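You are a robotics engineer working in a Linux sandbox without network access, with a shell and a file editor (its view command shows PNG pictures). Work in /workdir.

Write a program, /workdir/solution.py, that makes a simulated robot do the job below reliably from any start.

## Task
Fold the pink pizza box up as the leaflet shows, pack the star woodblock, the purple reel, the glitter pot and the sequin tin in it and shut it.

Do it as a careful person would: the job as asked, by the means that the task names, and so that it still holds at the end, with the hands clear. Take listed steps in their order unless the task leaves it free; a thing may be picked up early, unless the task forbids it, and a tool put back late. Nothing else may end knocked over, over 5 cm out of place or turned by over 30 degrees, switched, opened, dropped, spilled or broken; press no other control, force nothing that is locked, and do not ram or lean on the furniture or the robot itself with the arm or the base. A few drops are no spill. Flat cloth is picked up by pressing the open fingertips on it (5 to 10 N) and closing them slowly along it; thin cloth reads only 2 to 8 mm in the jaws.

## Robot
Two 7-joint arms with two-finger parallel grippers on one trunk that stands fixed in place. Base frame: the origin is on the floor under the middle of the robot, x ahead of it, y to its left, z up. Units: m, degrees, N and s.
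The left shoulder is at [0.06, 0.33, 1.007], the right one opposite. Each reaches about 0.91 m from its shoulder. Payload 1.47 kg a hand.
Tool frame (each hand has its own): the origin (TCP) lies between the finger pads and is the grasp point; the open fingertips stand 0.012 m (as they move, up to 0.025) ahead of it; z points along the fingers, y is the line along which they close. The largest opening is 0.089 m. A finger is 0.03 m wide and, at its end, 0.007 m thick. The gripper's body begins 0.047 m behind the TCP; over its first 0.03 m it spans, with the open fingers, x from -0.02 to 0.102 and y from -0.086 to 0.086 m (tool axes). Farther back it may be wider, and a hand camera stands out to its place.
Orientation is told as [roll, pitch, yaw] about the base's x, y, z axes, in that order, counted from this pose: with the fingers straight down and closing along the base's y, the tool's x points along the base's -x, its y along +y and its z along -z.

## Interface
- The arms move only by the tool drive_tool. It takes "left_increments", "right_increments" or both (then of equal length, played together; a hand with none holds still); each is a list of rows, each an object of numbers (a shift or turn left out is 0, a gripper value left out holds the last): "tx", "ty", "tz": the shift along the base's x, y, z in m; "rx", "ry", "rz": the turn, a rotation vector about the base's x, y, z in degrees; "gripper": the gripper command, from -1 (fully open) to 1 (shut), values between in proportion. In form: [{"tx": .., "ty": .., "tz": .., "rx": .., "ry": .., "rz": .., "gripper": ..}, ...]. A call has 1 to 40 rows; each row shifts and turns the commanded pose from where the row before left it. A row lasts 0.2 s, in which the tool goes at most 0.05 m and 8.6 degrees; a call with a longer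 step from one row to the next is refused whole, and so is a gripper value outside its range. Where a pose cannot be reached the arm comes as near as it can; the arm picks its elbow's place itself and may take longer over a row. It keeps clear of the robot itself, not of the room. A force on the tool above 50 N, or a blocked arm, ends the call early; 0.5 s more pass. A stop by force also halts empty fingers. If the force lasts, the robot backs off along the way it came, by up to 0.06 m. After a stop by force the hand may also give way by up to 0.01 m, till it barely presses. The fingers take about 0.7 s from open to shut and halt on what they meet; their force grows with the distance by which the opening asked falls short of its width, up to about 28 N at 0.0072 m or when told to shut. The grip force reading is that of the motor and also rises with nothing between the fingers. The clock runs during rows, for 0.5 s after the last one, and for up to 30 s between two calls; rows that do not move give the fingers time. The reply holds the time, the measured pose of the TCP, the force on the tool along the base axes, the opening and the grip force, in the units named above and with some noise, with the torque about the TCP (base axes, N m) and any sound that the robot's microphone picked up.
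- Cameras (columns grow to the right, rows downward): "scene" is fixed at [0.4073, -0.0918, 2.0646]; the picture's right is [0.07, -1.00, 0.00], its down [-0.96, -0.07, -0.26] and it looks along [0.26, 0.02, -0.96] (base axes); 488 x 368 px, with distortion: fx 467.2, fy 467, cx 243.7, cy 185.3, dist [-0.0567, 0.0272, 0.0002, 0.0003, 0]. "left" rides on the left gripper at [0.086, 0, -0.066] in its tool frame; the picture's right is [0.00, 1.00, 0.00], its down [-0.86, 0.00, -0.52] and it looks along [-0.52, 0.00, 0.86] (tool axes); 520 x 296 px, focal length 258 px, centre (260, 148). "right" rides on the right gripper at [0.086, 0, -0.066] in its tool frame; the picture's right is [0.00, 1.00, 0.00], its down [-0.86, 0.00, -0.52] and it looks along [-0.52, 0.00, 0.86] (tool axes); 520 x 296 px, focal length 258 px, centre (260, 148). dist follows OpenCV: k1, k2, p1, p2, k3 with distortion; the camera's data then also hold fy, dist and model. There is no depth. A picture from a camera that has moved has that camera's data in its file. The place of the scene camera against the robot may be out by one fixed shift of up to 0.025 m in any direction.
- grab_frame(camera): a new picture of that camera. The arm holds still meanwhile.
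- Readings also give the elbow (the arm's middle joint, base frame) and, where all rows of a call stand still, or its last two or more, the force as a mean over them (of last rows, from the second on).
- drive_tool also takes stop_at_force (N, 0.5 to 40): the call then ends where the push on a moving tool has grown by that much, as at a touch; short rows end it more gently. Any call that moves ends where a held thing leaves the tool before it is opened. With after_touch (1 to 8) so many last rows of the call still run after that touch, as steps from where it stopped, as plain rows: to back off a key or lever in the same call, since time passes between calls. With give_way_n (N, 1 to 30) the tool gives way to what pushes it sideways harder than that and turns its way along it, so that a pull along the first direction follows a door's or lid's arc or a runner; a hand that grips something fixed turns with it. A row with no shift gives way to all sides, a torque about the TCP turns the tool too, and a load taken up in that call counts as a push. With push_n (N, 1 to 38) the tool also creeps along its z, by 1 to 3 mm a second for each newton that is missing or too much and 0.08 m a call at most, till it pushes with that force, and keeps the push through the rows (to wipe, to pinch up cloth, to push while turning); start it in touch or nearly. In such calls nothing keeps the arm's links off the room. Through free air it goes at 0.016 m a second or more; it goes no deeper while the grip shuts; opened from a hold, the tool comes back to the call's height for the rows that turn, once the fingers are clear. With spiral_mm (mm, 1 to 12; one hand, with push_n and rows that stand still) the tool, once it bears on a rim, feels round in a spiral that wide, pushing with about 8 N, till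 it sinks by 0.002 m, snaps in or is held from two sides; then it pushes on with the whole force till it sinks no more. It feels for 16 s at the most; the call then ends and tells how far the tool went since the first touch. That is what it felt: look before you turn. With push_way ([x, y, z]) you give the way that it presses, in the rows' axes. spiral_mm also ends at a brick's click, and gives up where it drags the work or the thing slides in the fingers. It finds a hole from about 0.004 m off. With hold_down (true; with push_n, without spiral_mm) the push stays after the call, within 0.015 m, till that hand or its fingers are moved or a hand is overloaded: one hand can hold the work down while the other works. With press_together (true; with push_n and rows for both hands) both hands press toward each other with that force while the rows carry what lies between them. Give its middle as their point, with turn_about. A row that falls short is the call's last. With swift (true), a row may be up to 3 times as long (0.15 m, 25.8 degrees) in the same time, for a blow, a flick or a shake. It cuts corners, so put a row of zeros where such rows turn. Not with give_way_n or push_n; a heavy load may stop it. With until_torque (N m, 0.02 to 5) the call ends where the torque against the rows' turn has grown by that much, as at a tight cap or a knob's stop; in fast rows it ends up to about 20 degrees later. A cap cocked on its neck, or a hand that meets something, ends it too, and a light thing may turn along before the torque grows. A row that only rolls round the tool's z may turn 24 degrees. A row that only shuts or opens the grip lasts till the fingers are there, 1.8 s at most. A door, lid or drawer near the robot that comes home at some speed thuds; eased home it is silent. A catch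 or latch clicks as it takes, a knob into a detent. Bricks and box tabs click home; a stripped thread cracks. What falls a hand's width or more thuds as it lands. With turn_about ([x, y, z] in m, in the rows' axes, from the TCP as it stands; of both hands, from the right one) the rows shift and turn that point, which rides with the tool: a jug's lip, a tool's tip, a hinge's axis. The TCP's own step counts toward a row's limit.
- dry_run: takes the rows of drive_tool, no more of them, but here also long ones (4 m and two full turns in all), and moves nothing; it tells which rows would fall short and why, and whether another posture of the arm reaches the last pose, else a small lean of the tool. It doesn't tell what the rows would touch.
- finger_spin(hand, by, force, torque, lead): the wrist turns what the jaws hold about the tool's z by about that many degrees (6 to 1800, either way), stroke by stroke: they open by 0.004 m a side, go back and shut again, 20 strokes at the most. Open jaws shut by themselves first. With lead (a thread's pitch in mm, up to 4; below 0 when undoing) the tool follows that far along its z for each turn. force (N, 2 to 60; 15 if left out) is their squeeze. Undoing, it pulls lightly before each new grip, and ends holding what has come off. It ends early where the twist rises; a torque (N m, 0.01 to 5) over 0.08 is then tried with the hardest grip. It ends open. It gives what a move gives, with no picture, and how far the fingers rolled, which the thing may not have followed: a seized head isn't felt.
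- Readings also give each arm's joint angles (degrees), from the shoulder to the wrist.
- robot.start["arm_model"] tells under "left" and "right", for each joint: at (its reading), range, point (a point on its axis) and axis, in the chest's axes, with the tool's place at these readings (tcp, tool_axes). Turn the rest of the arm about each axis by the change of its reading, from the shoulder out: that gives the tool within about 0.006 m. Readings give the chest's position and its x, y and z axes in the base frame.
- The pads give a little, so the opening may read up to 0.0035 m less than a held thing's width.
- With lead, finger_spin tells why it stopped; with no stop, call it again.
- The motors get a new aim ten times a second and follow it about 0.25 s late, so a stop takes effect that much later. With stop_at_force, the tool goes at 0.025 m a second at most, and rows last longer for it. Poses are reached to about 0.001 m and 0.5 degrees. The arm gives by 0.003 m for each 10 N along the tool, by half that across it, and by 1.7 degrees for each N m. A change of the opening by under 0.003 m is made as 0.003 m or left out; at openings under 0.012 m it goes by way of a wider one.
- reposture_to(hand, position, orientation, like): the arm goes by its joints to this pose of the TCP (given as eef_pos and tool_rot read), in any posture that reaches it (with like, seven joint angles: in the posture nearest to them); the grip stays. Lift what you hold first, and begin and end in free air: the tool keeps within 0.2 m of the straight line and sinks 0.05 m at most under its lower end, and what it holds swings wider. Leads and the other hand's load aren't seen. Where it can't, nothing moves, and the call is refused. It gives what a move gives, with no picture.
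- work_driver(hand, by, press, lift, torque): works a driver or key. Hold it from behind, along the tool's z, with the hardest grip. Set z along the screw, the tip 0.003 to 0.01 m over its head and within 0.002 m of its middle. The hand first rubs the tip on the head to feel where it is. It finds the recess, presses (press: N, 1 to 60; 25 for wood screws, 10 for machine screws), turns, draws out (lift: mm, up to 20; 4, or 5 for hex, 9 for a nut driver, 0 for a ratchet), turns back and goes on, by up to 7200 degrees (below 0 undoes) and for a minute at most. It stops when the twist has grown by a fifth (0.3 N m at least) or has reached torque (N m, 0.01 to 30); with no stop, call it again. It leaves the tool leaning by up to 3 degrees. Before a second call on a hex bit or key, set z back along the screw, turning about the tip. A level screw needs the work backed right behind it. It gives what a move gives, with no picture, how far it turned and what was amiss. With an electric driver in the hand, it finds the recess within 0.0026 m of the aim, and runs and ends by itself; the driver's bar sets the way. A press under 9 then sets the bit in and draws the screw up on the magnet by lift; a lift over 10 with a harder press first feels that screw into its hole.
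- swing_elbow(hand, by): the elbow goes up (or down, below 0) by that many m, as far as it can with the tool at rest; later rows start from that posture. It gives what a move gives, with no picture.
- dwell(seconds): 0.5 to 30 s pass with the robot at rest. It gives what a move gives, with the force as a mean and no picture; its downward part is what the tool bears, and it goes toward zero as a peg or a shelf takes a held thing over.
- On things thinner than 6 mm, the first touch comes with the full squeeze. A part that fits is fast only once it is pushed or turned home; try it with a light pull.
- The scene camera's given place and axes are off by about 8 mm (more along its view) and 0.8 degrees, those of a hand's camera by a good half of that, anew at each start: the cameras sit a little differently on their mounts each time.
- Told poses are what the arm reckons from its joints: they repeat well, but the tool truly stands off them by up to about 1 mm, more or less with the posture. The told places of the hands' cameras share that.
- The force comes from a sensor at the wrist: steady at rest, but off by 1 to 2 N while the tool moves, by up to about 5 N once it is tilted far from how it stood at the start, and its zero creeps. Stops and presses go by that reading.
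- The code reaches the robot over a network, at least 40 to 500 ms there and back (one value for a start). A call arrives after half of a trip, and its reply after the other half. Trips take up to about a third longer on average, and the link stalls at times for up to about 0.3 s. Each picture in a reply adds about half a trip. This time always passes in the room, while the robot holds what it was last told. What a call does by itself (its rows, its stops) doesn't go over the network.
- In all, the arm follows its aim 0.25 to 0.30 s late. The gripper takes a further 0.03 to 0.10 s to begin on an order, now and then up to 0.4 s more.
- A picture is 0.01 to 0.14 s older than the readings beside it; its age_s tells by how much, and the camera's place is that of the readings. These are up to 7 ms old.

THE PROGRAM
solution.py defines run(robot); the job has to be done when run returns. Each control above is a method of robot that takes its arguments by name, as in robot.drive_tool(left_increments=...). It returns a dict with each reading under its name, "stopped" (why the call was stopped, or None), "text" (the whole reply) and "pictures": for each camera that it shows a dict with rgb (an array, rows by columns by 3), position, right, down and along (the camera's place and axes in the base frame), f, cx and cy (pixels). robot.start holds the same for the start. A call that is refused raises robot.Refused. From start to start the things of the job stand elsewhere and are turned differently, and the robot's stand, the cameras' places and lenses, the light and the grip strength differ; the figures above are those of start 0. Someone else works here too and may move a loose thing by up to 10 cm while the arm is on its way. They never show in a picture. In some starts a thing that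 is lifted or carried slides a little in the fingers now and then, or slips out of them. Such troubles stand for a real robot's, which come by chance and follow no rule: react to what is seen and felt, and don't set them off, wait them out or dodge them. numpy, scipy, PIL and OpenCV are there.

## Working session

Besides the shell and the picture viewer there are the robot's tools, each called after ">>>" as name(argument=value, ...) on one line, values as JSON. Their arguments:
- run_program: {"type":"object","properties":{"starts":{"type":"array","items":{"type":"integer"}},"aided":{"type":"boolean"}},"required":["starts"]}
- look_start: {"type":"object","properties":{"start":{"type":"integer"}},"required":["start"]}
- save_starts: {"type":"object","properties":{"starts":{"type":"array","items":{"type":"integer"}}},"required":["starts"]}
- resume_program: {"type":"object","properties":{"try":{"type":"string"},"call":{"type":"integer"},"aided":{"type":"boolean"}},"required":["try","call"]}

Start 0 reads:
time_s: 0.0
left_eef_pos: [0.3774, 0.1054, 1.0648]
left_tool_rot: [0.0, 0.0, 0.0]
left_ft_force: [0.0, 0.0, 0.0]
left_ft_torque: [0.0, 0.0, 0.0]
left_opening: 0.0889
left_finger_force: 0.0
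left_joint angles: [44.2, -17.7, -7.5, 118.8, -2.4, 78.8, -142.5]
left_elbow: [0.0359, 0.3629, 1.3021]
right_eef_pos: [0.4239, -0.1852, 1.0286]
right_tool_rot: [0.0, 0.0, 0.0]
right_ft_force: [0.0, 0.0, 0.0]
right_ft_torque: [0.0, 0.0, 0.0]
right_opening: 0.0889
right_finger_force: 0.0
right_joint angles: [81.4, -28.1, -49.1, 123.1, -21.4, 77.1, -139.2]
right_elbow: [0.083, -0.4421, 1.282]
chest position: [-0.0, 0.0, 1.0071]
chest axes: [[1.0, 0.0, 0.0], [0.0, 1.0, 0.0], [0.0, 0.0, 1.0]]
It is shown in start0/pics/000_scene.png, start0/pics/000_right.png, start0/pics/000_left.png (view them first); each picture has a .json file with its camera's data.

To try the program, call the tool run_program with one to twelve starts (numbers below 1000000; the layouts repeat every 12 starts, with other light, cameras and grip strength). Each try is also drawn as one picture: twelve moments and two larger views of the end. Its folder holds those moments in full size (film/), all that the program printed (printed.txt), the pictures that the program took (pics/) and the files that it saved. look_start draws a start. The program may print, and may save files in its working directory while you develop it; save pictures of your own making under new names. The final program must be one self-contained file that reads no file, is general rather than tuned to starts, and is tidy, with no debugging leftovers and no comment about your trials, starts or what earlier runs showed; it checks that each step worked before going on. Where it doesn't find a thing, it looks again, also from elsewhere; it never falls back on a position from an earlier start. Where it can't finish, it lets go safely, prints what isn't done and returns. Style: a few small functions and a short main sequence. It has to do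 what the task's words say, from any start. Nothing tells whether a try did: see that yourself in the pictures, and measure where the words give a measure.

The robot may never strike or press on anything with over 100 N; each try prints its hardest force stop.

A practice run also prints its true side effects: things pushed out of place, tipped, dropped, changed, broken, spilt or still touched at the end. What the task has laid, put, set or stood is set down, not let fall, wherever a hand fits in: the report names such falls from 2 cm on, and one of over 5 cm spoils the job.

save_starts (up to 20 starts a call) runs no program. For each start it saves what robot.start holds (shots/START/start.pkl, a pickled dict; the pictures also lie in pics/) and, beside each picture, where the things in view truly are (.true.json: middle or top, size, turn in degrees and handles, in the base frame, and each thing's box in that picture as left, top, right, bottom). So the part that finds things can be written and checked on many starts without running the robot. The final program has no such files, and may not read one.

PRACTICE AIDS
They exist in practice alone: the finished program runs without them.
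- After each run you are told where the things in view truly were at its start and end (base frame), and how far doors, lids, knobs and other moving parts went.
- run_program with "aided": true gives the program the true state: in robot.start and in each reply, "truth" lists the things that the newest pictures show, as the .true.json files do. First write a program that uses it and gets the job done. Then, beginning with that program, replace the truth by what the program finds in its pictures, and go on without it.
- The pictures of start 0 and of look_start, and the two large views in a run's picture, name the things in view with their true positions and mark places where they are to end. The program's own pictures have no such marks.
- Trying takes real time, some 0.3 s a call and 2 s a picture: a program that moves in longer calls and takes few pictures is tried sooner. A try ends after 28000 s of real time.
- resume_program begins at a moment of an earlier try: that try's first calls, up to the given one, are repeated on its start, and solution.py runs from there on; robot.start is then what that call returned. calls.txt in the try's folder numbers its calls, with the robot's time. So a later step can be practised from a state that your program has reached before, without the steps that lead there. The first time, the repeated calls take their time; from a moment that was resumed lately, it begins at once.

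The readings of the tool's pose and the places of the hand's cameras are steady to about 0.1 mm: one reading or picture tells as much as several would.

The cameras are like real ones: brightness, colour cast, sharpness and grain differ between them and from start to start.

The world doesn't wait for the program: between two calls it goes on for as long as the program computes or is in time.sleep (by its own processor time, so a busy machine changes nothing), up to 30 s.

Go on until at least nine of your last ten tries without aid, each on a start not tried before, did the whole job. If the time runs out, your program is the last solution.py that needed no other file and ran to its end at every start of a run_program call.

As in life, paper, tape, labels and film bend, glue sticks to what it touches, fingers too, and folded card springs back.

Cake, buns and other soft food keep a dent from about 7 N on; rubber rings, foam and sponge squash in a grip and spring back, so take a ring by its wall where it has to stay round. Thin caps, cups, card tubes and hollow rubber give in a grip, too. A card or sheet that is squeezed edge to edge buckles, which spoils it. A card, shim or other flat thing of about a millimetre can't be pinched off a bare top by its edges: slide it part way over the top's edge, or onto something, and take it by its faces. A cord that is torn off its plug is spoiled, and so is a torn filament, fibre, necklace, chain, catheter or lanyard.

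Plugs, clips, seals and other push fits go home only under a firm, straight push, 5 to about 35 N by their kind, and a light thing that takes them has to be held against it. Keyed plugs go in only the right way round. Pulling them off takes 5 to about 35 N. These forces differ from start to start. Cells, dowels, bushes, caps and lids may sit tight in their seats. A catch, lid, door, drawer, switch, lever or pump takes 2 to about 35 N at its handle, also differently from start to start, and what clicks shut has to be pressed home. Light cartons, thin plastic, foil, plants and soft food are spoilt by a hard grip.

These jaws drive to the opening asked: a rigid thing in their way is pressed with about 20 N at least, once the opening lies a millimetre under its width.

```bash
cd /workdir; ls -laR . | head -50; cat start0/pics/*.json; nproc; free -g; python3 -V
```

```text
.:
total 16
drwxr-xr-x  4 agent agent 4096 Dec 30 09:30 .
drwxr-xr-x 22 root  root  4096 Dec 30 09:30 ..
drwxr-xr-x  2 agent agent 4096 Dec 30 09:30 pics
drwxr-xr-x  3 agent agent 4096 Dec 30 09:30 start0

./pics:
total 8
drwxr-xr-x 2 agent agent 4096 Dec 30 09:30 .
drwxr-xr-x 4 agent agent 4096 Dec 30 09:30 ..

./start0:
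total 12
drwxr-xr-x 3 agent agent 4096 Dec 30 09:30 .
drwxr-xr-x 4 agent agent 4096 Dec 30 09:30 ..
drwxr-xr-x 2 agent agent 4096 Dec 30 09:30 pics

./start0/pics:
total 708
drwxr-xr-x 2 agent agent   4096 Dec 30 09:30 .
drwxr-xr-x 3 agent agent   4096 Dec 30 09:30 ..
-rw-r--r-- 1 agent agent    196 Jan  1  1970 000_left.json
-rw-r--r-- 1 agent agent 215706 Jan  1  1970 000_left.png
-rw-r--r-- 1 agent agent    197 Jan  1  1970 000_right.json
-rw-r--r-- 1 agent agent 251201 Jan  1  1970 000_right.png
-rw-r--r-- 1 agent agent    276 Jan  1  1970 000_scene.json
-rw-r--r-- 1 agent agent 233299 Jan  1  1970 000_scene.png
{"position": [0.2904, 0.1048, 1.1311], "right": [-0.0001, 1.0, -0.0003], "down": [0.8551, 0.0003, 0.5183], "along": [0.5183, -0.0002, -0.8551], "f": 257.6, "cx": 260.0, "cy": 148.0, "age_s": 0.09}{"position": [0.3388, -0.184, 1.0951], "right": [-0.0004, 1.0, -0.0009], "down": [0.8552, 0.0009, 0.5183], "along": [0.5183, -0.0006, -0.8552], "f": 257.6, "cx": 260.0, "cy": 148.0, "age_s": 0.069}{"position": [0.4073, -0.0918, 2.0646], "right": [0.0709, -0.9975, 0.0], "down": [-0.9622, -0.0684, -0.2637], "along": [0.263, 0.0187, -0.9646], "f": 467.2, "cx": 243.7, "cy": 185.3, "fy": 467.0, "dist": [-0.0567, 0.0272, 0.0002, 0.0003, 0], "model": "radial", "age_s": 0.072}2
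               total        used        free      shared  buff/cache   available
Mem:               3           0           3           0           0           3
Swap:              0           0           0
Python 3.13.15
```

View /workdir/start0/pics/000_scene.png

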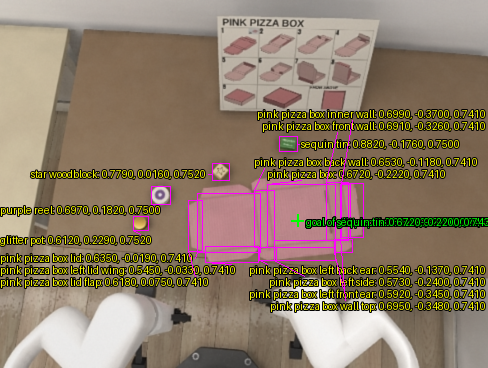

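View /workdir/start0/pics/000_right.png

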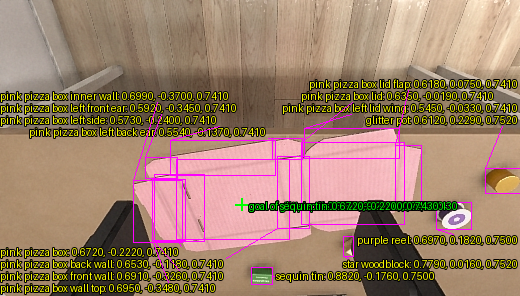

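View /workdir/start0/pics/000_left.png

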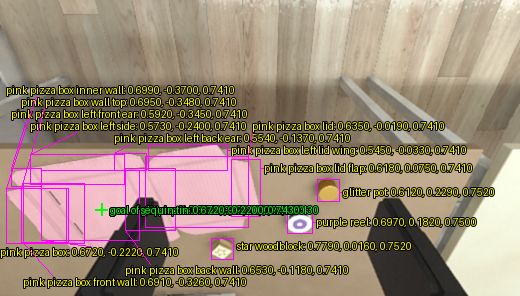

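>>> save_starts(starts=[0,1,2,3,4,5,6,7,8,9,10,11])

```text
shots/0: start.pkl, pics/000_scene.true.json, pics/000_right.true.json, pics/000_left.true.json
shots/1: start.pkl, pics/000_scene.true.json, pics/000_right.true.json, pics/000_left.true.json
shots/2: start.pkl, pics/000_scene.true.json, pics/000_right.true.json, pics/000_left.true.json
shots/3: start.pkl, pics/000_scene.true.json, pics/000_right.true.json, pics/000_left.true.json
shots/4: start.pkl, pics/000_scene.true.json, pics/000_right.true.json, pics/000_left.true.json
shots/5: start.pkl, pics/000_scene.true.json, pics/000_right.true.json, pics/000_left.true.json
shots/6: start.pkl, pics/000_scene.true.json, pics/000_right.true.json, pics/000_left.true.json
shots/7: start.pkl, pics/000_scene.true.json, pics/000_right.true.json, pics/000_left.true.json
shots/8: start.pkl, pics/000_scene.true.json, pics/000_right.true.json, pics/000_left.true.json
shots/9: start.pkl, pics/000_scene.true.json, pics/000_right.true.json, pics/000_left.true.json
shots/10: start.pkl, pics/000_scene.true.json, pics/000_right.true.json, pics/000_left.true.json
shots/11: start.pkl, pics/000_scene.true.json, pics/000_right.true.json, pics/000_left.true.json
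```

```bash
cd /workdir; ls -R shots/0; cat shots/0/pics/000_scene.true.json; echo; python3 -c "
import pickle
d=pickle.load(open('shots/0/start.pkl','rb'))
for k,v in d.items():
    if k=='pictures':
        for c,p in v.items(): print(c,{a:(b if a!='rgb' else b.shape) for a,b in p.items()})
    else: print(k,':',v)
"; pip list 2>/dev/null
```

```text
shots/0:
pics
start.pkl

shots/0/pics:
000_left.json
000_left.png
000_left.true.json
000_right.json
000_right.png
000_right.true.json
000_scene.json
000_scene.png
000_scene.true.json
{"time_s": 0.0, "things": [{"name": "pink pizza box", "centre": [0.672, -0.222, 0.741], "size": [0.163, 0.173, 0.003], "yaw": 10.0, "tilt": 0, "foot_top_z": [0.74, 0.743], "box": [267, 184, 335, 247]}, {"name": "star woodblock", "centre": [0.779, 0.016, 0.752], "size": [0.036, 0.034, 0.025], "yaw": -37.0, "tilt": 0, "foot_top_z": [0.74, 0.765], "box": [212, 163, 229, 180]}, {"name": "pink pizza box inside", "top": [0.672, -0.22, 0.743], "size": [0.136, 0.136], "yaw": 10.0}, {"name": "purple reel", "centre": [0.697, 0.182, 0.75], "size": [0.05, 0.05, 0.02], "yaw": -25.0, "tilt": 0, "foot_top_z": [0.74, 0.76], "box": [151, 186, 170, 204]}, {"name": "glitter pot", "centre": [0.612, 0.229, 0.752], "size": [0.037, 0.037, 0.025], "yaw": 99.0, "tilt": 0, "foot_top_z": [0.74, 0.765], "box": [133, 216, 148, 230]}, {"name": "sequin tin", "centre": [0.882, -0.176, 0.75], "size": [0.045, 0.035, 0.02], "yaw": -95.0, "tilt": 0, "foot_top_z": [0.74, 0.76], "box": [279, 136, 297, 151]}, {"name": "pink pizza box left back ear", "centre": [0.554, -0.137, 0.741], "handles": [[0.559, -0.12, 0.741]], "moves": "turns", "axis": [0.98, 0.18, 0.0], "pivot": [0.557, -0.158, 0.741], "now": 0.0, "shut_open": [90.0, 0.0], "box": [259, 247, 276, 260]}, {"name": "pink pizza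 box left side", "centre": [0.573, -0.24, 0.741], "moves": "turns", "axis": [-0.18, 0.98, 0.0], "pivot": [0.592, -0.237, 0.741], "now": 0.0, "shut_open": [90.0, 0.0], "box": [274, 240, 335, 260]}, {"name": "pink pizza box left lid wing", "centre": [0.545, -0.033, 0.741], "handles": [[0.536, -0.026, 0.741]], "moves": "turns", "axis": [-0.18, 0.98, 0.0], "pivot": [0.559, -0.033, 0.741], "now": 0.0, "shut_open": [90.0, 0.0], "box": [205, 246, 258, 262]}, {"name": "pink pizza box left front ear", "centre": [0.592, -0.345, 0.741], "handles": [[0.603, -0.361, 0.741]], "moves": "turns", "axis": [-0.98, -0.18, 0.0], "pivot": [0.587, -0.322, 0.741], "now": 0.0, "shut_open": [90.0, 0.0], "box": [334, 239, 352, 252]}, {"name": "pink pizza box back wall", "centre": [0.653, -0.118, 0.741], "moves": "turns", "axis": [0.98, 0.18, 0.0], "pivot": [0.656, -0.137, 0.741], "now": -0.0, "shut_open": [90.0, 0.0], "box": [254, 190, 274, 247]}, {"name": "pink pizza box lid", "centre": [0.635, -0.019, 0.741], "moves": "turns", "axis": [0.98, 0.18, 0.0], "pivot": [0.65, -0.099, 0.741], "now": 0.0, "shut_open": [90.0, 0.0], "box": [197, 193, 260, 252]}, {"name": "pink pizza box lid flap", "centre": [0.618, 0.075, 0.741], "handles": [[0.617, 0.083, 0.741]], "moves": "turns", "axis": [0.98, 0.18, 0.0], "pivot": [0.621, 0.061, 0.741], "now": 0.0, "shut_open": [90.0, 0.0], "box": [188, 200, 202, 251]}, {"name": "pink pizza box front wall", "centre": [0.691, -0.326, 0.741], "moves": "turns", "axis": [-0.98, -0.18, 0.0], "pivot": [0.687, -0.307, 0.741], "now": -0.0, "shut_open": [90.0, 0.0], "box": [326, 182, 348, 240]}, {"name": "pink pizza box wall top", "centre": [0.695, -0.348, 0.741], "moves": "turns", "axis": [-0.98, -0.18, 0.0], "pivot": [0.694, -0.345, 0.741], "now": 0.0, "shut_open": [90.0, 0.0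], "box": [340, 184, 350, 237]}, {"name": "pink pizza box inner wall", "centre": [0.699, -0.37, 0.741], "handles": [[0.7, -0.38, 0.741]], "moves": "turns", "axis": [-0.98, -0.18, 0.0], "pivot": [0.695, -0.351, 0.741], "now": 0.0, "shut_open": [90.0, 0.0], "box": [341, 183, 363, 237]}]}
stopped : None
text : time_s: 0.0
left_eef_pos: [0.3774, 0.1054, 1.0648]
left_tool_rot: [0.0, 0.0, 0.0]
left_ft_force: [0.0, 0.0, 0.0]
left_ft_torque: [0.0, 0.0, 0.0]
left_opening: 0.0889
left_finger_force: 0.0
left_joint angles: [44.2, -17.7, -7.5, 118.8, -2.4, 78.8, -142.5]
left_elbow: [0.0359, 0.3629, 1.3021]
right_eef_pos: [0.4239, -0.1852, 1.0286]
right_tool_rot: [0.0, 0.0, 0.0]
right_ft_force: [0.0, 0.0, 0.0]
right_ft_torque: [0.0, 0.0, 0.0]
right_opening: 0.0889
right_finger_force: 0.0
right_joint angles: [81.4, -28.1, -49.1, 123.1, -21.4, 77.1, -139.2]
right_elbow: [0.083, -0.4421, 1.282]
chest position: [-0.0, 0.0, 1.0071]
chest axes: [[1.0, 0.0, 0.0], [0.0, 1.0, 0.0], [0.0, 0.0, 1.0]]
time_s : 0.0
left_eef_pos : [0.3774, 0.1054, 1.0648]
left_tool_rot : [0.0, 0.0, 0.0]
left_ft_force : [0.0, 0.0, 0.0]
left_ft_torque : [0.0, 0.0, 0.0]
left_opening : 0.0889
left_finger_force : 0.0
left_joint angles : [44.2, -17.7, -7.5, 118.8, -2.4, 78.8, -142.5]
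left_elbow : [0.0359, 0.3629, 1.3021]
right_eef_pos : [0.4239, -0.1852, 1.0286]
right_tool_rot : [0.0, 0.0, 0.0]
right_ft_force : [0.0, 0.0, 0.0]
right_ft_torque : [0.0, 0.0, 0.0]
right_opening : 0.0889
right_finger_force : 0.0
right_joint angles : [81.4, -28.1, -49.1, 123.1, -21.4, 77.1, -139.2]
right_elbow : [0.083, -0.4421, 1.282]
chest position : [-0.0, 0.0, 1.0071]
chest axes : [[1.0, 0.0, 0.0], [0.0, 1.0, 0.0], [0.0, 0.0, 1.0]]
scene {'position': array([ 0.4073, -0.0918,  2.0646]), 'right': array([ 0.0709, -0.9975,  0.    ]), 'down': array([-0.9622, -0.0684, -0.2637]), 'along': array([ 0.263 ,  0.0187, -0.9646]), 'f': 467.2, 'cx': 243.7, 'cy': 185.3, 'fy': 467.0, 'dist': array([-0.0567,  0.0272,  0.0002,  0.0003,  0.    ]), 'model': 'radial', 'age_s': 0.072, 'rgb': (368, 488, 3)}
right {'position': array([ 0.3388, -0.184 ,  1.0951]), 'right': array([-4.e-04,  1.e+00, -9.e-04]), 'down': array([0.8552, 0.0009, 0.5183]), 'along': array([ 5.183e-01, -6.000e-04, -8.552e-01]), 'f': 257.6, 'cx': 260.0, 'cy': 148.0, 'age_s': 0.069, 'rgb': (296, 520, 3)}
left {'position': array([0.2904, 0.1048, 1.1311]), 'right': array([-1.e-04,  1.e+00, -3.e-04]), 'down': array([8.551e-01, 3.000e-04, 5.183e-01]), 'along': array([ 5.183e-01, -2.000e-04, -8.551e-01]), 'f': 257.6, 'cx': 260.0, 'cy': 148.0, 'age_s': 0.09, 'rgb': (296, 520, 3)}
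arm_model : {'left': {'at': [44.22, -17.73, -7.54, 118.75, -2.36, 78.83, -142.52], 'range': [[-175.0, 175.0], [-116.0, 118.0], [-175.0, 175.0], [-3.0, 181.0], [-175.0, 175.0], [-95.0, 178.0], [-175.0, 175.0]], 'point': [[0.06, 0.33, 0.0], [0.06, 0.33, 0.0], [-0.0039, 0.3922, 0.2791], [0.0364, 0.3626, 0.2949], [0.3169, 0.1515, 0.3046], [0.3169, 0.1515, 0.3046], [0.3772, 0.1053, 0.2076]], 'axis': [[0.0, 0.0, -1.0], [0.6974, 0.7167, 0.0], [0.2182, -0.2124, -0.9525], [0.6017, 0.7977, -0.04], [-0.7786, 0.597, 0.1935], [0.6086, 0.7935, 0.0005], [-0.0004, -0.0003, 1.0]], 'slides': [False, False, False, False, False, False, False], 'tcp': [0.3773, 0.1053, 0.0578], 'tool_axes': [[-1.0, 0.0001, -0.0004], [0.0001, 1.0, 0.0003], [0.0004, 0.0003, -1.0]]}, 'right': {'at': [81.39, -28.08, -49.14, 123.11, -21.44, 77.06, -139.16], 'range': [[-175.0, 175.0], [-116.0, 118.0], [-175.0, 175.0], [-3.0, 181.0], [-175.0, 175.0], [-95.0, 178.0], [-175.0, 175.0]], 'point': [[0.06, -0.33, 0.0], [0.06, -0.33, 0.0], [0.0394, -0.4664, 0.2585], [0.0832, -0.4423, 0.2747], [0.3664, -0.2348, 0.2683], [0.3664, -0.2348, 0.2683], [0.4239, -0.1851, 0.1713]], 'axis': [[0.0, 0.0, 1.0], [-0.9887, 0.1496, 0.0], [-0.0704, -0.4654, 0.8823], [-0.5471, 0.7576, 0.356], [0.7372, 0.6375, -0.2239], [-0.6542, 0.7564, -0.0002], [0.0002, -0.0002, -1.0]], 'slides': [False, False, False, False, False, False, False], 'tcp': [0.4239, -0.1852, 0.0215], 'tool_axes': [[-1.0, -0.0003, -0.0002], [-0.0003, 1.0, -0.0002], [0.0002, -0.0002, -1.0]]}}
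```

```bash
cd /workdir; python3 -c "
import json,pickle
for s in range(12):
    t=json.load(open(f'shots/{s}/pics/000_scene.true.json'))['things']
    print('--',s)
    for x in t:
        if 'size' in x: print('  ',x['name'],x.get('centre',x.get('top')),x['size'],x['yaw'])
    d=pickle.load(open(f'shots/{s}/start.pkl','rb'))
    print('  ',d['left_eef_pos'],d['right_eef_pos'],d['chest position'],d['pictures']['scene']['position'],d['pictures']['scene']['rgb'].shape,d['pictures']['left']['rgb'].shape,d['pictures']['left']['f'])
"; python3 -c "
from PIL import Image
W=Image.new('RGB',(488*4,368*3))
for s in range(12):
    W.paste(Image.open(f'shots/{s}/pics/000_scene.png'),((s%4)*488,(s//4)*368))
W.save('all_scene.png')
im=Image.open('shots/0/pics/000_scene.png').crop((200,0,400,130)).resize((1400,910),Image.BICUBIC); im.save('leaf.png')
"; python3 -m pip list 2>/dev/null; python3 -c "import mujoco"; python3 -c "import matplotlib"; python3 -c "import cv2,scipy,numpy;print(cv2.__version__,scipy.__version__,numpy.__version__)"
```

```text
-- 0
   pink pizza box [0.672, -0.222, 0.741] [0.163, 0.173, 0.003] 10.0
   star woodblock [0.779, 0.016, 0.752] [0.036, 0.034, 0.025] -37.0
   pink pizza box inside [0.672, -0.22, 0.743] [0.136, 0.136] 10.0
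   purple reel [0.697, 0.182, 0.75] [0.05, 0.05, 0.02] -25.0
   glitter pot [0.612, 0.229, 0.752] [0.037, 0.037, 0.025] 99.0
   sequin tin [0.882, -0.176, 0.75] [0.045, 0.035, 0.02] -95.0
   [0.3774, 0.1054, 1.0648] [0.4239, -0.1852, 1.0286] [-0.0, 0.0, 1.0071] [ 0.4073 -0.0918  2.0646] (368, 488, 3) (296, 520, 3) 257.6
-- 1
   pink pizza box [0.639, 0.068, 0.741] [0.163, 0.173, 0.003] -179.0
   star woodblock [0.714, 0.363, 0.752] [0.036, 0.034, 0.025] -156.0
   pink pizza box inside [0.639, 0.066, 0.743] [0.136, 0.136] -179.0
   purple reel [0.757, 0.292, 0.75] [0.05, 0.05, 0.02] -75.0
   glitter pot [0.816, 0.082, 0.752] [0.037, 0.037, 0.025] -32.0
   sequin tin [0.772, -0.332, 0.75] [0.045, 0.035, 0.02] -131.0
   [0.5858, 0.3188, 0.973] [0.4532, -0.0945, 1.0345] [-0.0001, -0.0, 1.007] [ 0.4109 -0.1248  1.7032] (368, 488, 3) (296, 520, 3) 257.6
-- 2
   pink pizza box [0.643, -0.013, 0.741] [0.163, 0.173, 0.003] 165.0
   star woodblock [0.639, 0.229, 0.752] [0.036, 0.034, 0.025] 118.0
   pink pizza box inside [0.643, -0.014, 0.743] [0.136, 0.136] 165.0
   purple reel [0.882, 0.126, 0.75] [0.05, 0.05, 0.02] 174.0
   glitter pot [0.77, -0.177, 0.752] [0.037, 0.037, 0.025] 107.0
   sequin tin [0.763, -0.376, 0.75] [0.045, 0.035, 0.02] -67.0
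   [0.4175, 0.1993, 1.013] [0.5283, -0.3045, 0.994] [0.0, -0.0, 1.007] [ 0.25   -0.0021  2.0423] (368, 488, 3) (296, 520, 3) 257.6
-- 3
   pink pizza box [0.607, -0.03, 0.741] [0.163, 0.173, 0.003] -172.0
   star woodblock [0.625, 0.287, 0.752] [0.036, 0.034, 0.025] 32.0
   pink pizza box inside [0.607, -0.032, 0.743] [0.136, 0.136] -172.0
   purple reel [0.716, 0.243, 0.75] [0.05, 0.05, 0.02] -120.0
   glitter pot [0.527, 0.218, 0.752] [0.037, 0.037, 0.025] -147.0
   sequin tin [0.8, -0.225, 0.75] [0.045, 0.035, 0.02] -98.0
   [0.3999, 0.2324, 1.0478] [0.4355, -0.1583, 0.9992] [0.0001, -0.0, 1.0072] [0.4092 0.0663 1.671 ] (368, 488, 3) (296, 520, 3) 257.6
-- 4
   pink pizza box [0.642, -0.334, 0.741] [0.163, 0.173, 0.003] 6.0
   star woodblock [0.638, 0.179, 0.752] [0.036, 0.034, 0.025] 124.0
   pink pizza box inside [0.642, -0.332, 0.743] [0.136, 0.136] 6.0
   purple reel [0.868, 0.13, 0.75] [0.05, 0.05, 0.02] -111.0
   glitter pot [0.821, -0.206, 0.752] [0.037, 0.037, 0.025] 76.0
   sequin tin [0.718, -0.56, 0.75] [0.045, 0.035, 0.02] -7.0
   black thumb nut [0.59, 0.815, 0.747] [0.025, 0.025, 0.015] -90.0
   feed block [0.685, 0.78, 0.762] [0.052, 0.07, 0.045] -87.0
   black thumb nut [0.59, 0.875, 0.747] [0.025, 0.025, 0.015] -90.0
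   white side block [0.685, 0.86, 0.755] [0.022, 0.074, 0.031] -90.0
   black side block [0.685, 0.92, 0.753] [0.022, 0.074, 0.026] -94.0
   [0.5142, 0.5768, 0.9773] [0.2752, -0.6679, 1.063] [-0.0, -0.0001, 1.0071] [ 0.1513 -0.0346  1.9548] (368, 488, 3) (296, 520, 3) 257.6
-- 5
   pink pizza box [0.649, -0.044, 0.741] [0.163, 0.173, 0.003] 169.0
   star woodblock [0.541, 0.157, 0.752] [0.036, 0.034, 0.025] 64.0
   pink pizza box inside [0.649, -0.045, 0.743] [0.136, 0.136] 169.0
   purple reel [0.678, 0.229, 0.75] [0.05, 0.05, 0.02] 84.0
   glitter pot [0.571, 0.236, 0.752] [0.037, 0.037, 0.025] 162.0
   sequin tin [0.823, -0.414, 0.75] [0.045, 0.035, 0.02] 61.0
   [0.4209, 0.1918, 1.0822] [0.5171, -0.2229, 0.9974] [0.0, 0.0002, 1.007] [ 0.4759 -0.1351  1.7573] (368, 488, 3) (296, 520, 3) 257.6
-- 6
   pink pizza box [0.62, -0.09, 0.741] [0.163, 0.173, 0.003] 175.0
   star woodblock [0.877, 0.156, 0.752] [0.036, 0.034, 0.025] 82.0
   pink pizza box inside [0.62, -0.092, 0.743] [0.136, 0.136] 175.0
   purple reel [0.771, 0.192, 0.75] [0.05, 0.05, 0.02] -97.0
   glitter pot [0.777, 0.093, 0.752] [0.037, 0.037, 0.025] -122.0
   sequin tin [0.813, -0.281, 0.75] [0.045, 0.035, 0.02] -20.0
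   [0.4311, 0.1698, 1.0534] [0.4351, -0.1575, 1.0189] [0.0, 0.0, 1.0069] [ 0.4774 -0.2163  1.6964] (368, 488, 3) (296, 520, 3) 257.6
-- 7
   pink pizza box [0.596, -0.262, 0.741] [0.163, 0.173, 0.003] 173.0
   star woodblock [0.82, -0.131, 0.752] [0.036, 0.034, 0.025] 144.0
   pink pizza box inside [0.596, -0.264, 0.743] [0.136, 0.136] 173.0
   purple reel [0.911, -0.153, 0.75] [0.05, 0.05, 0.02] -7.0
   glitter pot [0.736, 0.069, 0.752] [0.037, 0.037, 0.025] -3.0
   sequin tin [0.778, -0.337, 0.75] [0.045, 0.035, 0.02] 136.0
   [0.4562, 0.0785, 1.0022] [0.4808, -0.3679, 1.0191] [-0.0001, 0.0, 1.007] [ 0.4344 -0.2473  1.7275] (368, 488, 3) (296, 520, 3) 257.6
-- 8
   pink pizza box [0.636, -0.161, 0.741] [0.163, 0.173, 0.003] -163.0
   star woodblock [0.823, -0.066, 0.752] [0.036, 0.034, 0.025] -96.0
   pink pizza box inside [0.636, -0.163, 0.743] [0.136, 0.136] -163.0
   purple reel [0.559, 0.265, 0.75] [0.05, 0.05, 0.02] 34.0
   glitter pot [0.753, 0.155, 0.752] [0.037, 0.037, 0.025] -126.0
   sequin tin [0.863, -0.393, 0.75] [0.045, 0.035, 0.02] 74.0
   [0.4811, 0.1059, 0.9792] [0.4888, -0.2186, 0.9799] [-0.0001, 0.0, 1.0071] [ 0.4744 -0.2898  1.7585] (368, 488, 3) (296, 520, 3) 257.6
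-- 9
   pink pizza box [0.639, 0.023, 0.741] [0.163, 0.173, 0.003] -175.0
   star woodblock [0.828, 0.152, 0.752] [0.036, 0.034, 0.025] -121.0
   pink pizza box inside [0.639, 0.021, 0.743] [0.136, 0.136] -175.0
   purple reel [0.74, 0.246, 0.75] [0.05, 0.05, 0.02] 78.0
   glitter pot [0.814, -0.155, 0.752] [0.037, 0.037, 0.025] -76.0
   sequin tin [0.799, -0.319, 0.75] [0.045, 0.035, 0.02] -2.0
   [0.4385, 0.1481, 1.017] [0.4338, -0.1611, 1.0] [-0.0001, -0.0, 1.0069] [ 0.4806 -0.2712  1.6478] (368, 488, 3) (296, 520, 3) 257.6
-- 10
   pink pizza box [0.655, 0.031, 0.741] [0.163, 0.173, 0.003] 169.0
   star woodblock [0.769, 0.324, 0.752] [0.036, 0.034, 0.025] -120.0
   pink pizza box inside [0.655, 0.029, 0.743] [0.136, 0.136] 169.0
   purple reel [0.611, 0.269, 0.75] [0.05, 0.05, 0.02] 140.0
   glitter pot [0.691, 0.261, 0.752] [0.037, 0.037, 0.025] -27.0
   sequin tin [0.825, -0.307, 0.75] [0.045, 0.035, 0.02] -12.0
   [0.315, 0.6389, 1.0538] [0.3855, -0.0698, 1.0712] [0.0, -0.0001, 1.0069] [0.1915 0.2276 1.8171] (368, 488, 3) (296, 520, 3) 257.6
-- 11
   pink pizza box [0.635, 0.076, 0.741] [0.163, 0.173, 0.003] 174.0
   star woodblock [0.701, 0.296, 0.752] [0.036, 0.034, 0.025] -140.0
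   pink pizza box inside [0.635, 0.074, 0.743] [0.136, 0.136] 174.0
   purple reel [0.845, 0.277, 0.75] [0.05, 0.05, 0.02] -155.0
   glitter pot [0.784, -0.117, 0.752] [0.037, 0.037, 0.025] 37.0
   sequin tin [0.778, -0.232, 0.75] [0.045, 0.035, 0.02] -20.0
   [0.4119, 0.2114, 1.0826] [0.4344, -0.1605, 1.0707] [0.0, -0.0001, 1.0069] [ 0.4945 -0.2372  1.6628] (368, 488, 3) (296, 520, 3) 257.6
4.12.0 1.16.1 2.3.5Traceback (most recent call last):
  File "<string>", line 1, in <module>
    import matplotlib
ModuleNotFoundError: No module named 'matplotlib'
```

View /workdir/all_scene.png

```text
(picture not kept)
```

View /workdir/leaf.png

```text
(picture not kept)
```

```bash
cd /workdir; mkdir -p dev; cat > solution.py <<'EOF'
import numpy as np, json, pickle
from scipy.spatial.transform import Rotation as Rot
R0=np.diag([-1.,1,-1])
def Rof(rpy): return Rot.from_euler('xyz',rpy,degrees=True).as_matrix()@R0
def run(robot):
    st={'r':robot.start}
    def go(hand,p,rpy,g=None):
        r=st['r']; p0=np.array(r[hand+'_eef_pos']); Ra=Rof(r[hand+'_tool_rot']); Rb=Rof(rpy)
        rv=Rot.from_matrix(Rb@Ra.T).as_rotvec(degrees=True); d=np.array(p)-p0
        n=int(max(1,np.ceil(np.linalg.norm(d)/.04),np.ceil(np.linalg.norm(rv)/8)))
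        rows=[dict(tx=d[0]/n,ty=d[1]/n,tz=d[2]/n,rx=rv[0]/n,ry=rv[1]/n,rz=rv[2]/n) for _ in range(n)]
        if g is not None:
            for x in rows: x['gripper']=g
        r=robot.drive_tool(**{hand+'_increments':rows}); st['r']=r
        print(r['text']); print(list(r.keys())); print(json.dumps(r.get('truth'))[:6000]); print(list(r.get('pictures',{})))
    print(json.dumps(robot.start.get('truth')))
    go('right',[0.70,-0.22,0.90],[0,0,0]); robot.grab_frame(camera='right')
    go('right',[0.72,-0.22,0.86],[0,0,0]); robot.grab_frame(camera='right')
    go('right',[0.72,-0.34,0.84],[0,0,0]); robot.grab_frame(camera='right')
    go('right',[0.70,-0.04,0.86],[0,0,0]); robot.grab_frame(camera='right')
    go('right',[0.82,-0.2,0.98],[0,-35,0]); robot.grab_frame(camera='right')
    go('right',[0.87,-0.28,0.95],[0,-35,0]); robot.grab_frame(camera='right')
    go('right',[0.87,-0.12,0.95],[0,-35,0]); robot.grab_frame(camera='right')
    go('right',[0.6,-0.15,0.95],[0,0,0],1); robot.grab_frame(camera='right')
    go('left',[0.5,0.1,0.98],[0,0,-90]); 
    go('left',[0.6,0.05,0.93],[-60,0,0]); robot.grab_frame(camera='left')
EOF
```

```text
(no output)
```

>>> run_program(starts=[0], aided=true)

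```text
start 0: the program ran to its end; ended at 31 s after 19 calls; force stops 0; side effects: none; picture: runs/002_start0/film.png
truly, at the start (base frame, m): pink pizza box middle [0.672, -0.222, 0.741], turned 10.0 degrees; star woodblock middle [0.779, 0.016, 0.752], turned -37.0 degrees; pink pizza box inside top [0.672, -0.22, 0.743], turned 10.0 degrees; purple reel middle [0.697, 0.182, 0.75], turned -25.0 degrees; glitter pot middle [0.612, 0.229, 0.752], turned 99.0 degrees; sequin tin middle [0.882, -0.176, 0.75], turned -95.0 degrees; pink pizza box left back ear middle [0.554, -0.137, 0.741], turned to 0.0 degrees (shut 90.0, open 0.0); pink pizza box left side middle [0.573, -0.24, 0.741], turned to 0.0 degrees (shut 90.0, open 0.0); pink pizza box left lid wing middle [0.545, -0.033, 0.741], turned to 0.0 degrees (shut 90.0, open 0.0); pink pizza box left front ear middle [0.592, -0.345, 0.741], turned to 0.0 degrees (shut 90.0, open 0.0); pink pizza box back wall middle [0.653, -0.118, 0.741], turned to -0.0 degrees (shut 90.0, open 0.0); pink pizza box lid middle [0.635, -0.019, 0.741], turned to 0.0 degrees (shut 90.0, open 0.0); pink pizza box lid flap middle [0.618, 0.075, 0.741], turned to 0.0 degrees (shut 90.0, open 0.0); pink pizza box front wall middle [0.691, -0.326, 0.741], turned to -0.0 degrees (shut 90.0, open 0.0); pink pizza box wall top middle [0.695, -0.348, 0.741], turned to 0.0 degrees (shut 90.0, open 0.0); pink pizza box inner wall middle [0.699, -0.37, 0.741], turned to 0.0 degrees (shut 90.0, open 0.0)
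truly, at the end (base frame, m): pink pizza box middle [0.672, -0.222, 0.741], turned 10.0 degrees; star woodblock middle [0.779, 0.016, 0.752], turned -37.0 degrees; pink pizza box inside top [0.672, -0.22, 0.743], turned 10.0 degrees; purple reel middle [0.697, 0.182, 0.75], turned -25.0 degrees; sequin tin middle [0.882, -0.176, 0.75], turned -95.0 degrees; pink pizza box lid flap middle [0.618, 0.075, 0.741], turned to 0.0 degrees (shut 90.0, open 0.0); pink pizza box lid middle [0.635, -0.019, 0.741], turned to 0.0 degrees (shut 90.0, open 0.0); pink pizza box left lid wing middle [0.545, -0.033, 0.741], turned to 0.0 degrees (shut 90.0, open 0.0); pink pizza box left back ear middle [0.554, -0.137, 0.741], turned to 0.0 degrees (shut 90.0, open 0.0); pink pizza box back wall middle [0.653, -0.118, 0.741], turned to -0.0 degrees (shut 90.0, open 0.0); pink pizza box left side middle [0.573, -0.24, 0.741], turned to 0.0 degrees (shut 90.0, open 0.0); pink pizza box right lid wing middle [0.724, 0.0, 0.741], turned to 0.0 degrees (shut 90.0, open 0.0); pink pizza box right back ear middle [0.752, -0.101, 0.741], turned to 0.0 degrees (shut 90.0, open 0.0); pink pizza box right side middle [0.771, -0.204, 0.741], turned to 0.0 degrees (shut 90.0, open 0.0); pink pizza box left front ear middle [0.592, -0.345, 0.741], turned to 0.0 degrees (shut 90.0, open 0.0); pink pizza box front wall middle [0.691, -0.326, 0.741], turned to -0.0 degrees (shut 90.0, open 0.0)
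truly, parts that move: pink pizza box left back ear turns from 90 (shut) to 0 (open) degrees: 0 at the start, 0 to 0 on the way, 0 at the end; pink pizza box left side turns from 90 (shut) to 0 (open) degrees: 0 at the start, 0 to 0 on the way, 0 at the end; pink pizza box left lid wing turns from 90 (shut) to 0 (open) degrees: 0 at the start, 0 to 0 on the way, 0 at the end; pink pizza box left front ear turns from 90 (shut) to 0 (open) degrees: 0 at the start, 0 to 0 on the way, 0 at the end; pink pizza box back wall turns from 90 (shut) to 0 (open) degrees: -0 at the start, -0 to -0 on the way, -0 at the end; pink pizza box lid turns from 90 (shut) to 0 (open) degrees: 0 at the start, 0 to 0 on the way, 0 at the end; pink pizza box lid flap turns from 90 (shut) to 0 (open) degrees: 0 at the start, 0 to 0 on the way, 0 at the end; pink pizza box front wall turns from 90 (shut) to 0 (open) degrees: -0 at the start, -0 to -0 on the way, -0 at the end
7, 0.182, 0.75], "size": [0.05, 0.05, 0.02], "yaw": -25.0, "tilt": 0, "foot_top_z": [0.74, 0.76]}, {"name": "glitter pot", "centre": [0.612, 0.229, 0.752], "size": [0.037, 0.037, 0.025], "yaw": 99.0, "tilt": 0, "foot_top_z": [0.74, 0.765]}, {"name": "sequin tin", "centre": [0.882, -0.176, 0.75], "size": [0.045, 0.035, 0.02], "yaw": -95.0, "tilt": 0, "foot_top_z": [0.74, 0.76]}, {"name": "pink pizza box lid flap", "centre": [0.618, 0.075, 0.741], "handles": [[0.617, 0.083, 0.741]], "moves": "turns", "axis": [0.98, 0.18, 0.0], "pivot": [0.621, 0.061, 0.741], "now": 0.0, "shut_open": [90.0, 0.0]}, {"name": "pink pizza box lid", "centre": [0.635, -0.019, 0.741], "moves": "turns", "axis": [0.98, 0.18, 0.0], "pivot": [0.65, -0.099, 0.741], "now": 0.0, "shut_open": [90.0, 0.0]}, {"name": "pink pizza box left lid wing", "centre": [0.545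, -0.033, 0.741], "handles": [[0.536, -0.026, 0.741]], "moves": "turns", "axis": [-0.18, 0.98, 0.0], "pivot": [0.559, -0.033, 0.741], "now": 0.0, "shut_open": [90.0, 0.0]}, {"name": "pink pizza box left back ear", "centre": [0.554, -0.137, 0.741], "handles": [[0.559, -0.12, 0.741]], "moves": "turns", "axis": [0.98, 0.18, 0.0], "pivot": [0.557, -0.158, 0.741], "now": 0.0, "shut_open": [90.0, 0.0]}, {"name": "pink pizza box back wall", "centre": [0.653, -0.118, 0.741], "moves": "turns", "axis": [0.98, 0.18, 0.0], "pivot": [0.656, -0.137, 0.741], "now": -0.0, "shut_open": [90.0, 0.0]}, {"name": "pink pizza box left side", "centre": [0.573, -0.24, 0.741], "moves": "turns", "axis": [-0.18, 0.98, 0.0], "pivot": [0.592, -0.237, 0.741], "now": 0.0, "shut_open": [90.0, 0.0]}, {"name": "pink pizza box right lid wing", "centre": [0.724, 0.0, 0.741], "handles": [[0.731, 0.009, 0.741]], "moves": "turns", "axis": [0.18, -0.98, 0.0], "pivot": [0.711, -0.005, 0.741], "now": 0.0, "shut_open": [90.0, 0.0]}, {"name": "pink pizza box right back ear", "centre": [0.752, -0.101, 0.741], "handles": [[0.745, -0.086, 0.741]], "moves": "turns", "axis": [0.98, 0.18, 0.0], "pivot": [0.757, -0.122, 0.741], "now": 0.0, "shut_open": [90.0, 0.0]}, {"name": "pink pizza box right side", "centre": [0.771, -0.204, 0.741], "moves": "turns", "axis": [0.18, -0.98, 0.0], "pivot": [0.752, -0.208, 0.741], "now": 0.0, "shut_open": [90.0, 0.0]}, {"name": "pink pizza box left front ear", "centre": [0.592, -0.345, 0.741], "handles": [[0.603, -0.361, 0.741]], "moves": "turns", "axis": [-0.98, -0.18, 0.0], "pivot": [0.587, -0.322, 0.741], "now": 0.0, "shut_open": [90.0, 0.0]}]
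[]
```

```bash
cd /workdir; ls runs runs/002_start0 runs/002_start0/*/; cat runs/002_start0/calls.txt; cut -c1-300 runs/002_start0/printed.txt | sed -n 2,30p; python3 -c "
from PIL import Image
import glob
fs=sorted(glob.glob('runs/002_start0/pics/*.png'))
print(fs)
fs=[f for f in fs if '/000_' not in f]
W=Image.new('RGB',(1040*2,592*2))
for i,f in enumerate(fs[:4]): W.paste(Image.open(f).resize((1040,592),Image.BICUBIC),((i%2)*1040,(i//2)*592))
W.save('a.png')
W=Image.new('RGB',(1040*2,592*2))
for i,f in enumerate(fs[4:7]+fs[8:9]): W.paste(Image.open(f).resize((1040,592),Image.BICUBIC),((i%2)*1040,(i//2)*592))
W.save('b.png')
"
```

```text
runs:
002_start0

runs/002_start0:
calls.txt
film
film.png
pics
printed.txt
solution.py

runs/002_start0/film/:
00_0s.png
01_0s.png
02_6s.png
03_6s.png
04_11s.png
05_11s.png
06_19s.png
07_19s.png
08_27s.png
09_27s.png
10_31s.png
11_31s.png

runs/002_start0/pics/:
000_left.json
000_left.png
000_right.json
000_right.png
000_scene.json
000_scene.png
002_right.json
002_right.png
005_right.json
005_right.png
007_right.json
007_right.png
010_right.json
010_right.png
012_right.json
012_right.png
014_right.json
014_right.png
017_right.json
017_right.png
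019_right.json
019_right.png
023_left.json
023_left.png
1 3.1 s drive_tool
2 3.4 s grab_frame
3 5.6 s drive_tool
4 5.9 s grab_frame
5 8.4 s drive_tool
6 8.7 s grab_frame
7 11.4 s drive_tool
8 11.7 s grab_frame
9 14.0 s drive_tool
10 14.3 s grab_frame
11 16.0 s drive_tool
12 16.3 s grab_frame
13 19.0 s drive_tool
14 19.3 s grab_frame
15 22.5 s drive_tool
16 22.8 s grab_frame
17 26.9 s drive_tool
18 30.1 s drive_tool
19 30.4 s grab_frame
time_s: 3.1
left_eef_pos: [0.3774, 0.1054, 1.0648]
left_tool_rot: [0.0, 0.0, 0.0]
left_ft_force: [0.0, 0.1, 0.1]
left_ft_torque: [-0.02, 0.0, 0.0]
left_opening: 0.0889
left_finger_force: 0.1
left_joint angles: [44.2, -17.7, -7.5, 118.7, -2.4, 78.8, -142.5]
left_elbow: [0.0359, 0.3629, 1.3021]
right_eef_pos: [0.7003, -0.2186, 0.901]
right_tool_rot: [-0.1, -0.1, 0.0]
right_ft_force: [0.3, 0.1, -0.2]
right_ft_torque: [-0.01, 0.03, -0.01]
right_opening: 0.0889
right_finger_force: 0.0
right_joint angles: [19.4, 40.1, -14.4, 71.9, 9.7, 69.1, -175.2]
right_elbow: [0.279, -0.2671, 1.1979]
right joints allow a turn about the tool's z of: [360.0, 0.0]
chest position: [-0.0, 0.0, 1.0071]
chest axes: [[1.0, 0.0, 0.0], [0.0, 1.0, 0.0], [0.0, 0.0, 1.0]]
['stopped', 'text', 'time_s', 'left_eef_pos', 'left_tool_rot', 'left_ft_force', 'left_ft_torque', 'left_opening', 'left_finger_force', 'left_joint angles', 'left_elbow', 'right_eef_pos', 'right_tool_rot', 'right_ft_force', 'right_ft_torque', 'right_opening', 'right_finger_force', 'right_joint angles
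[{"name": "pink pizza box", "centre": [0.672, -0.222, 0.741], "size": [0.163, 0.173, 0.003], "yaw": 10.0, "tilt": 0, "foot_top_z": [0.74, 0.743]}, {"name": "star woodblock", "centre": [0.779, 0.016, 0.752], "size": [0.036, 0.034, 0.025], "yaw": -37.0, "tilt": 0, "foot_top_z": [0.74, 0.765]}, {"name"
[]
time_s: 5.6
left_eef_pos: [0.3774, 0.1054, 1.0648]
left_tool_rot: [0.0, 0.0, 0.0]
left_ft_force: [-0.1, 0.1, 0.2]
left_ft_torque: [-0.01, -0.01, 0.0]
left_opening: 0.0889
['runs/002_start0/pics/000_left.png', 'runs/002_start0/pics/000_right.png', 'runs/002_start0/pics/000_scene.png', 'runs/002_start0/pics/002_right.png', 'runs/002_start0/pics/005_right.png', 'runs/002_start0/pics/007_right.png', 'runs/002_start0/pics/010_right.png', 'runs/002_start0/pics/012_right.png', 'runs/002_start0/pics/014_right.png', 'runs/002_start0/pics/017_right.png', 'runs/002_start0/pics/019_right.png', 'runs/002_start0/pics/023_left.png']
```

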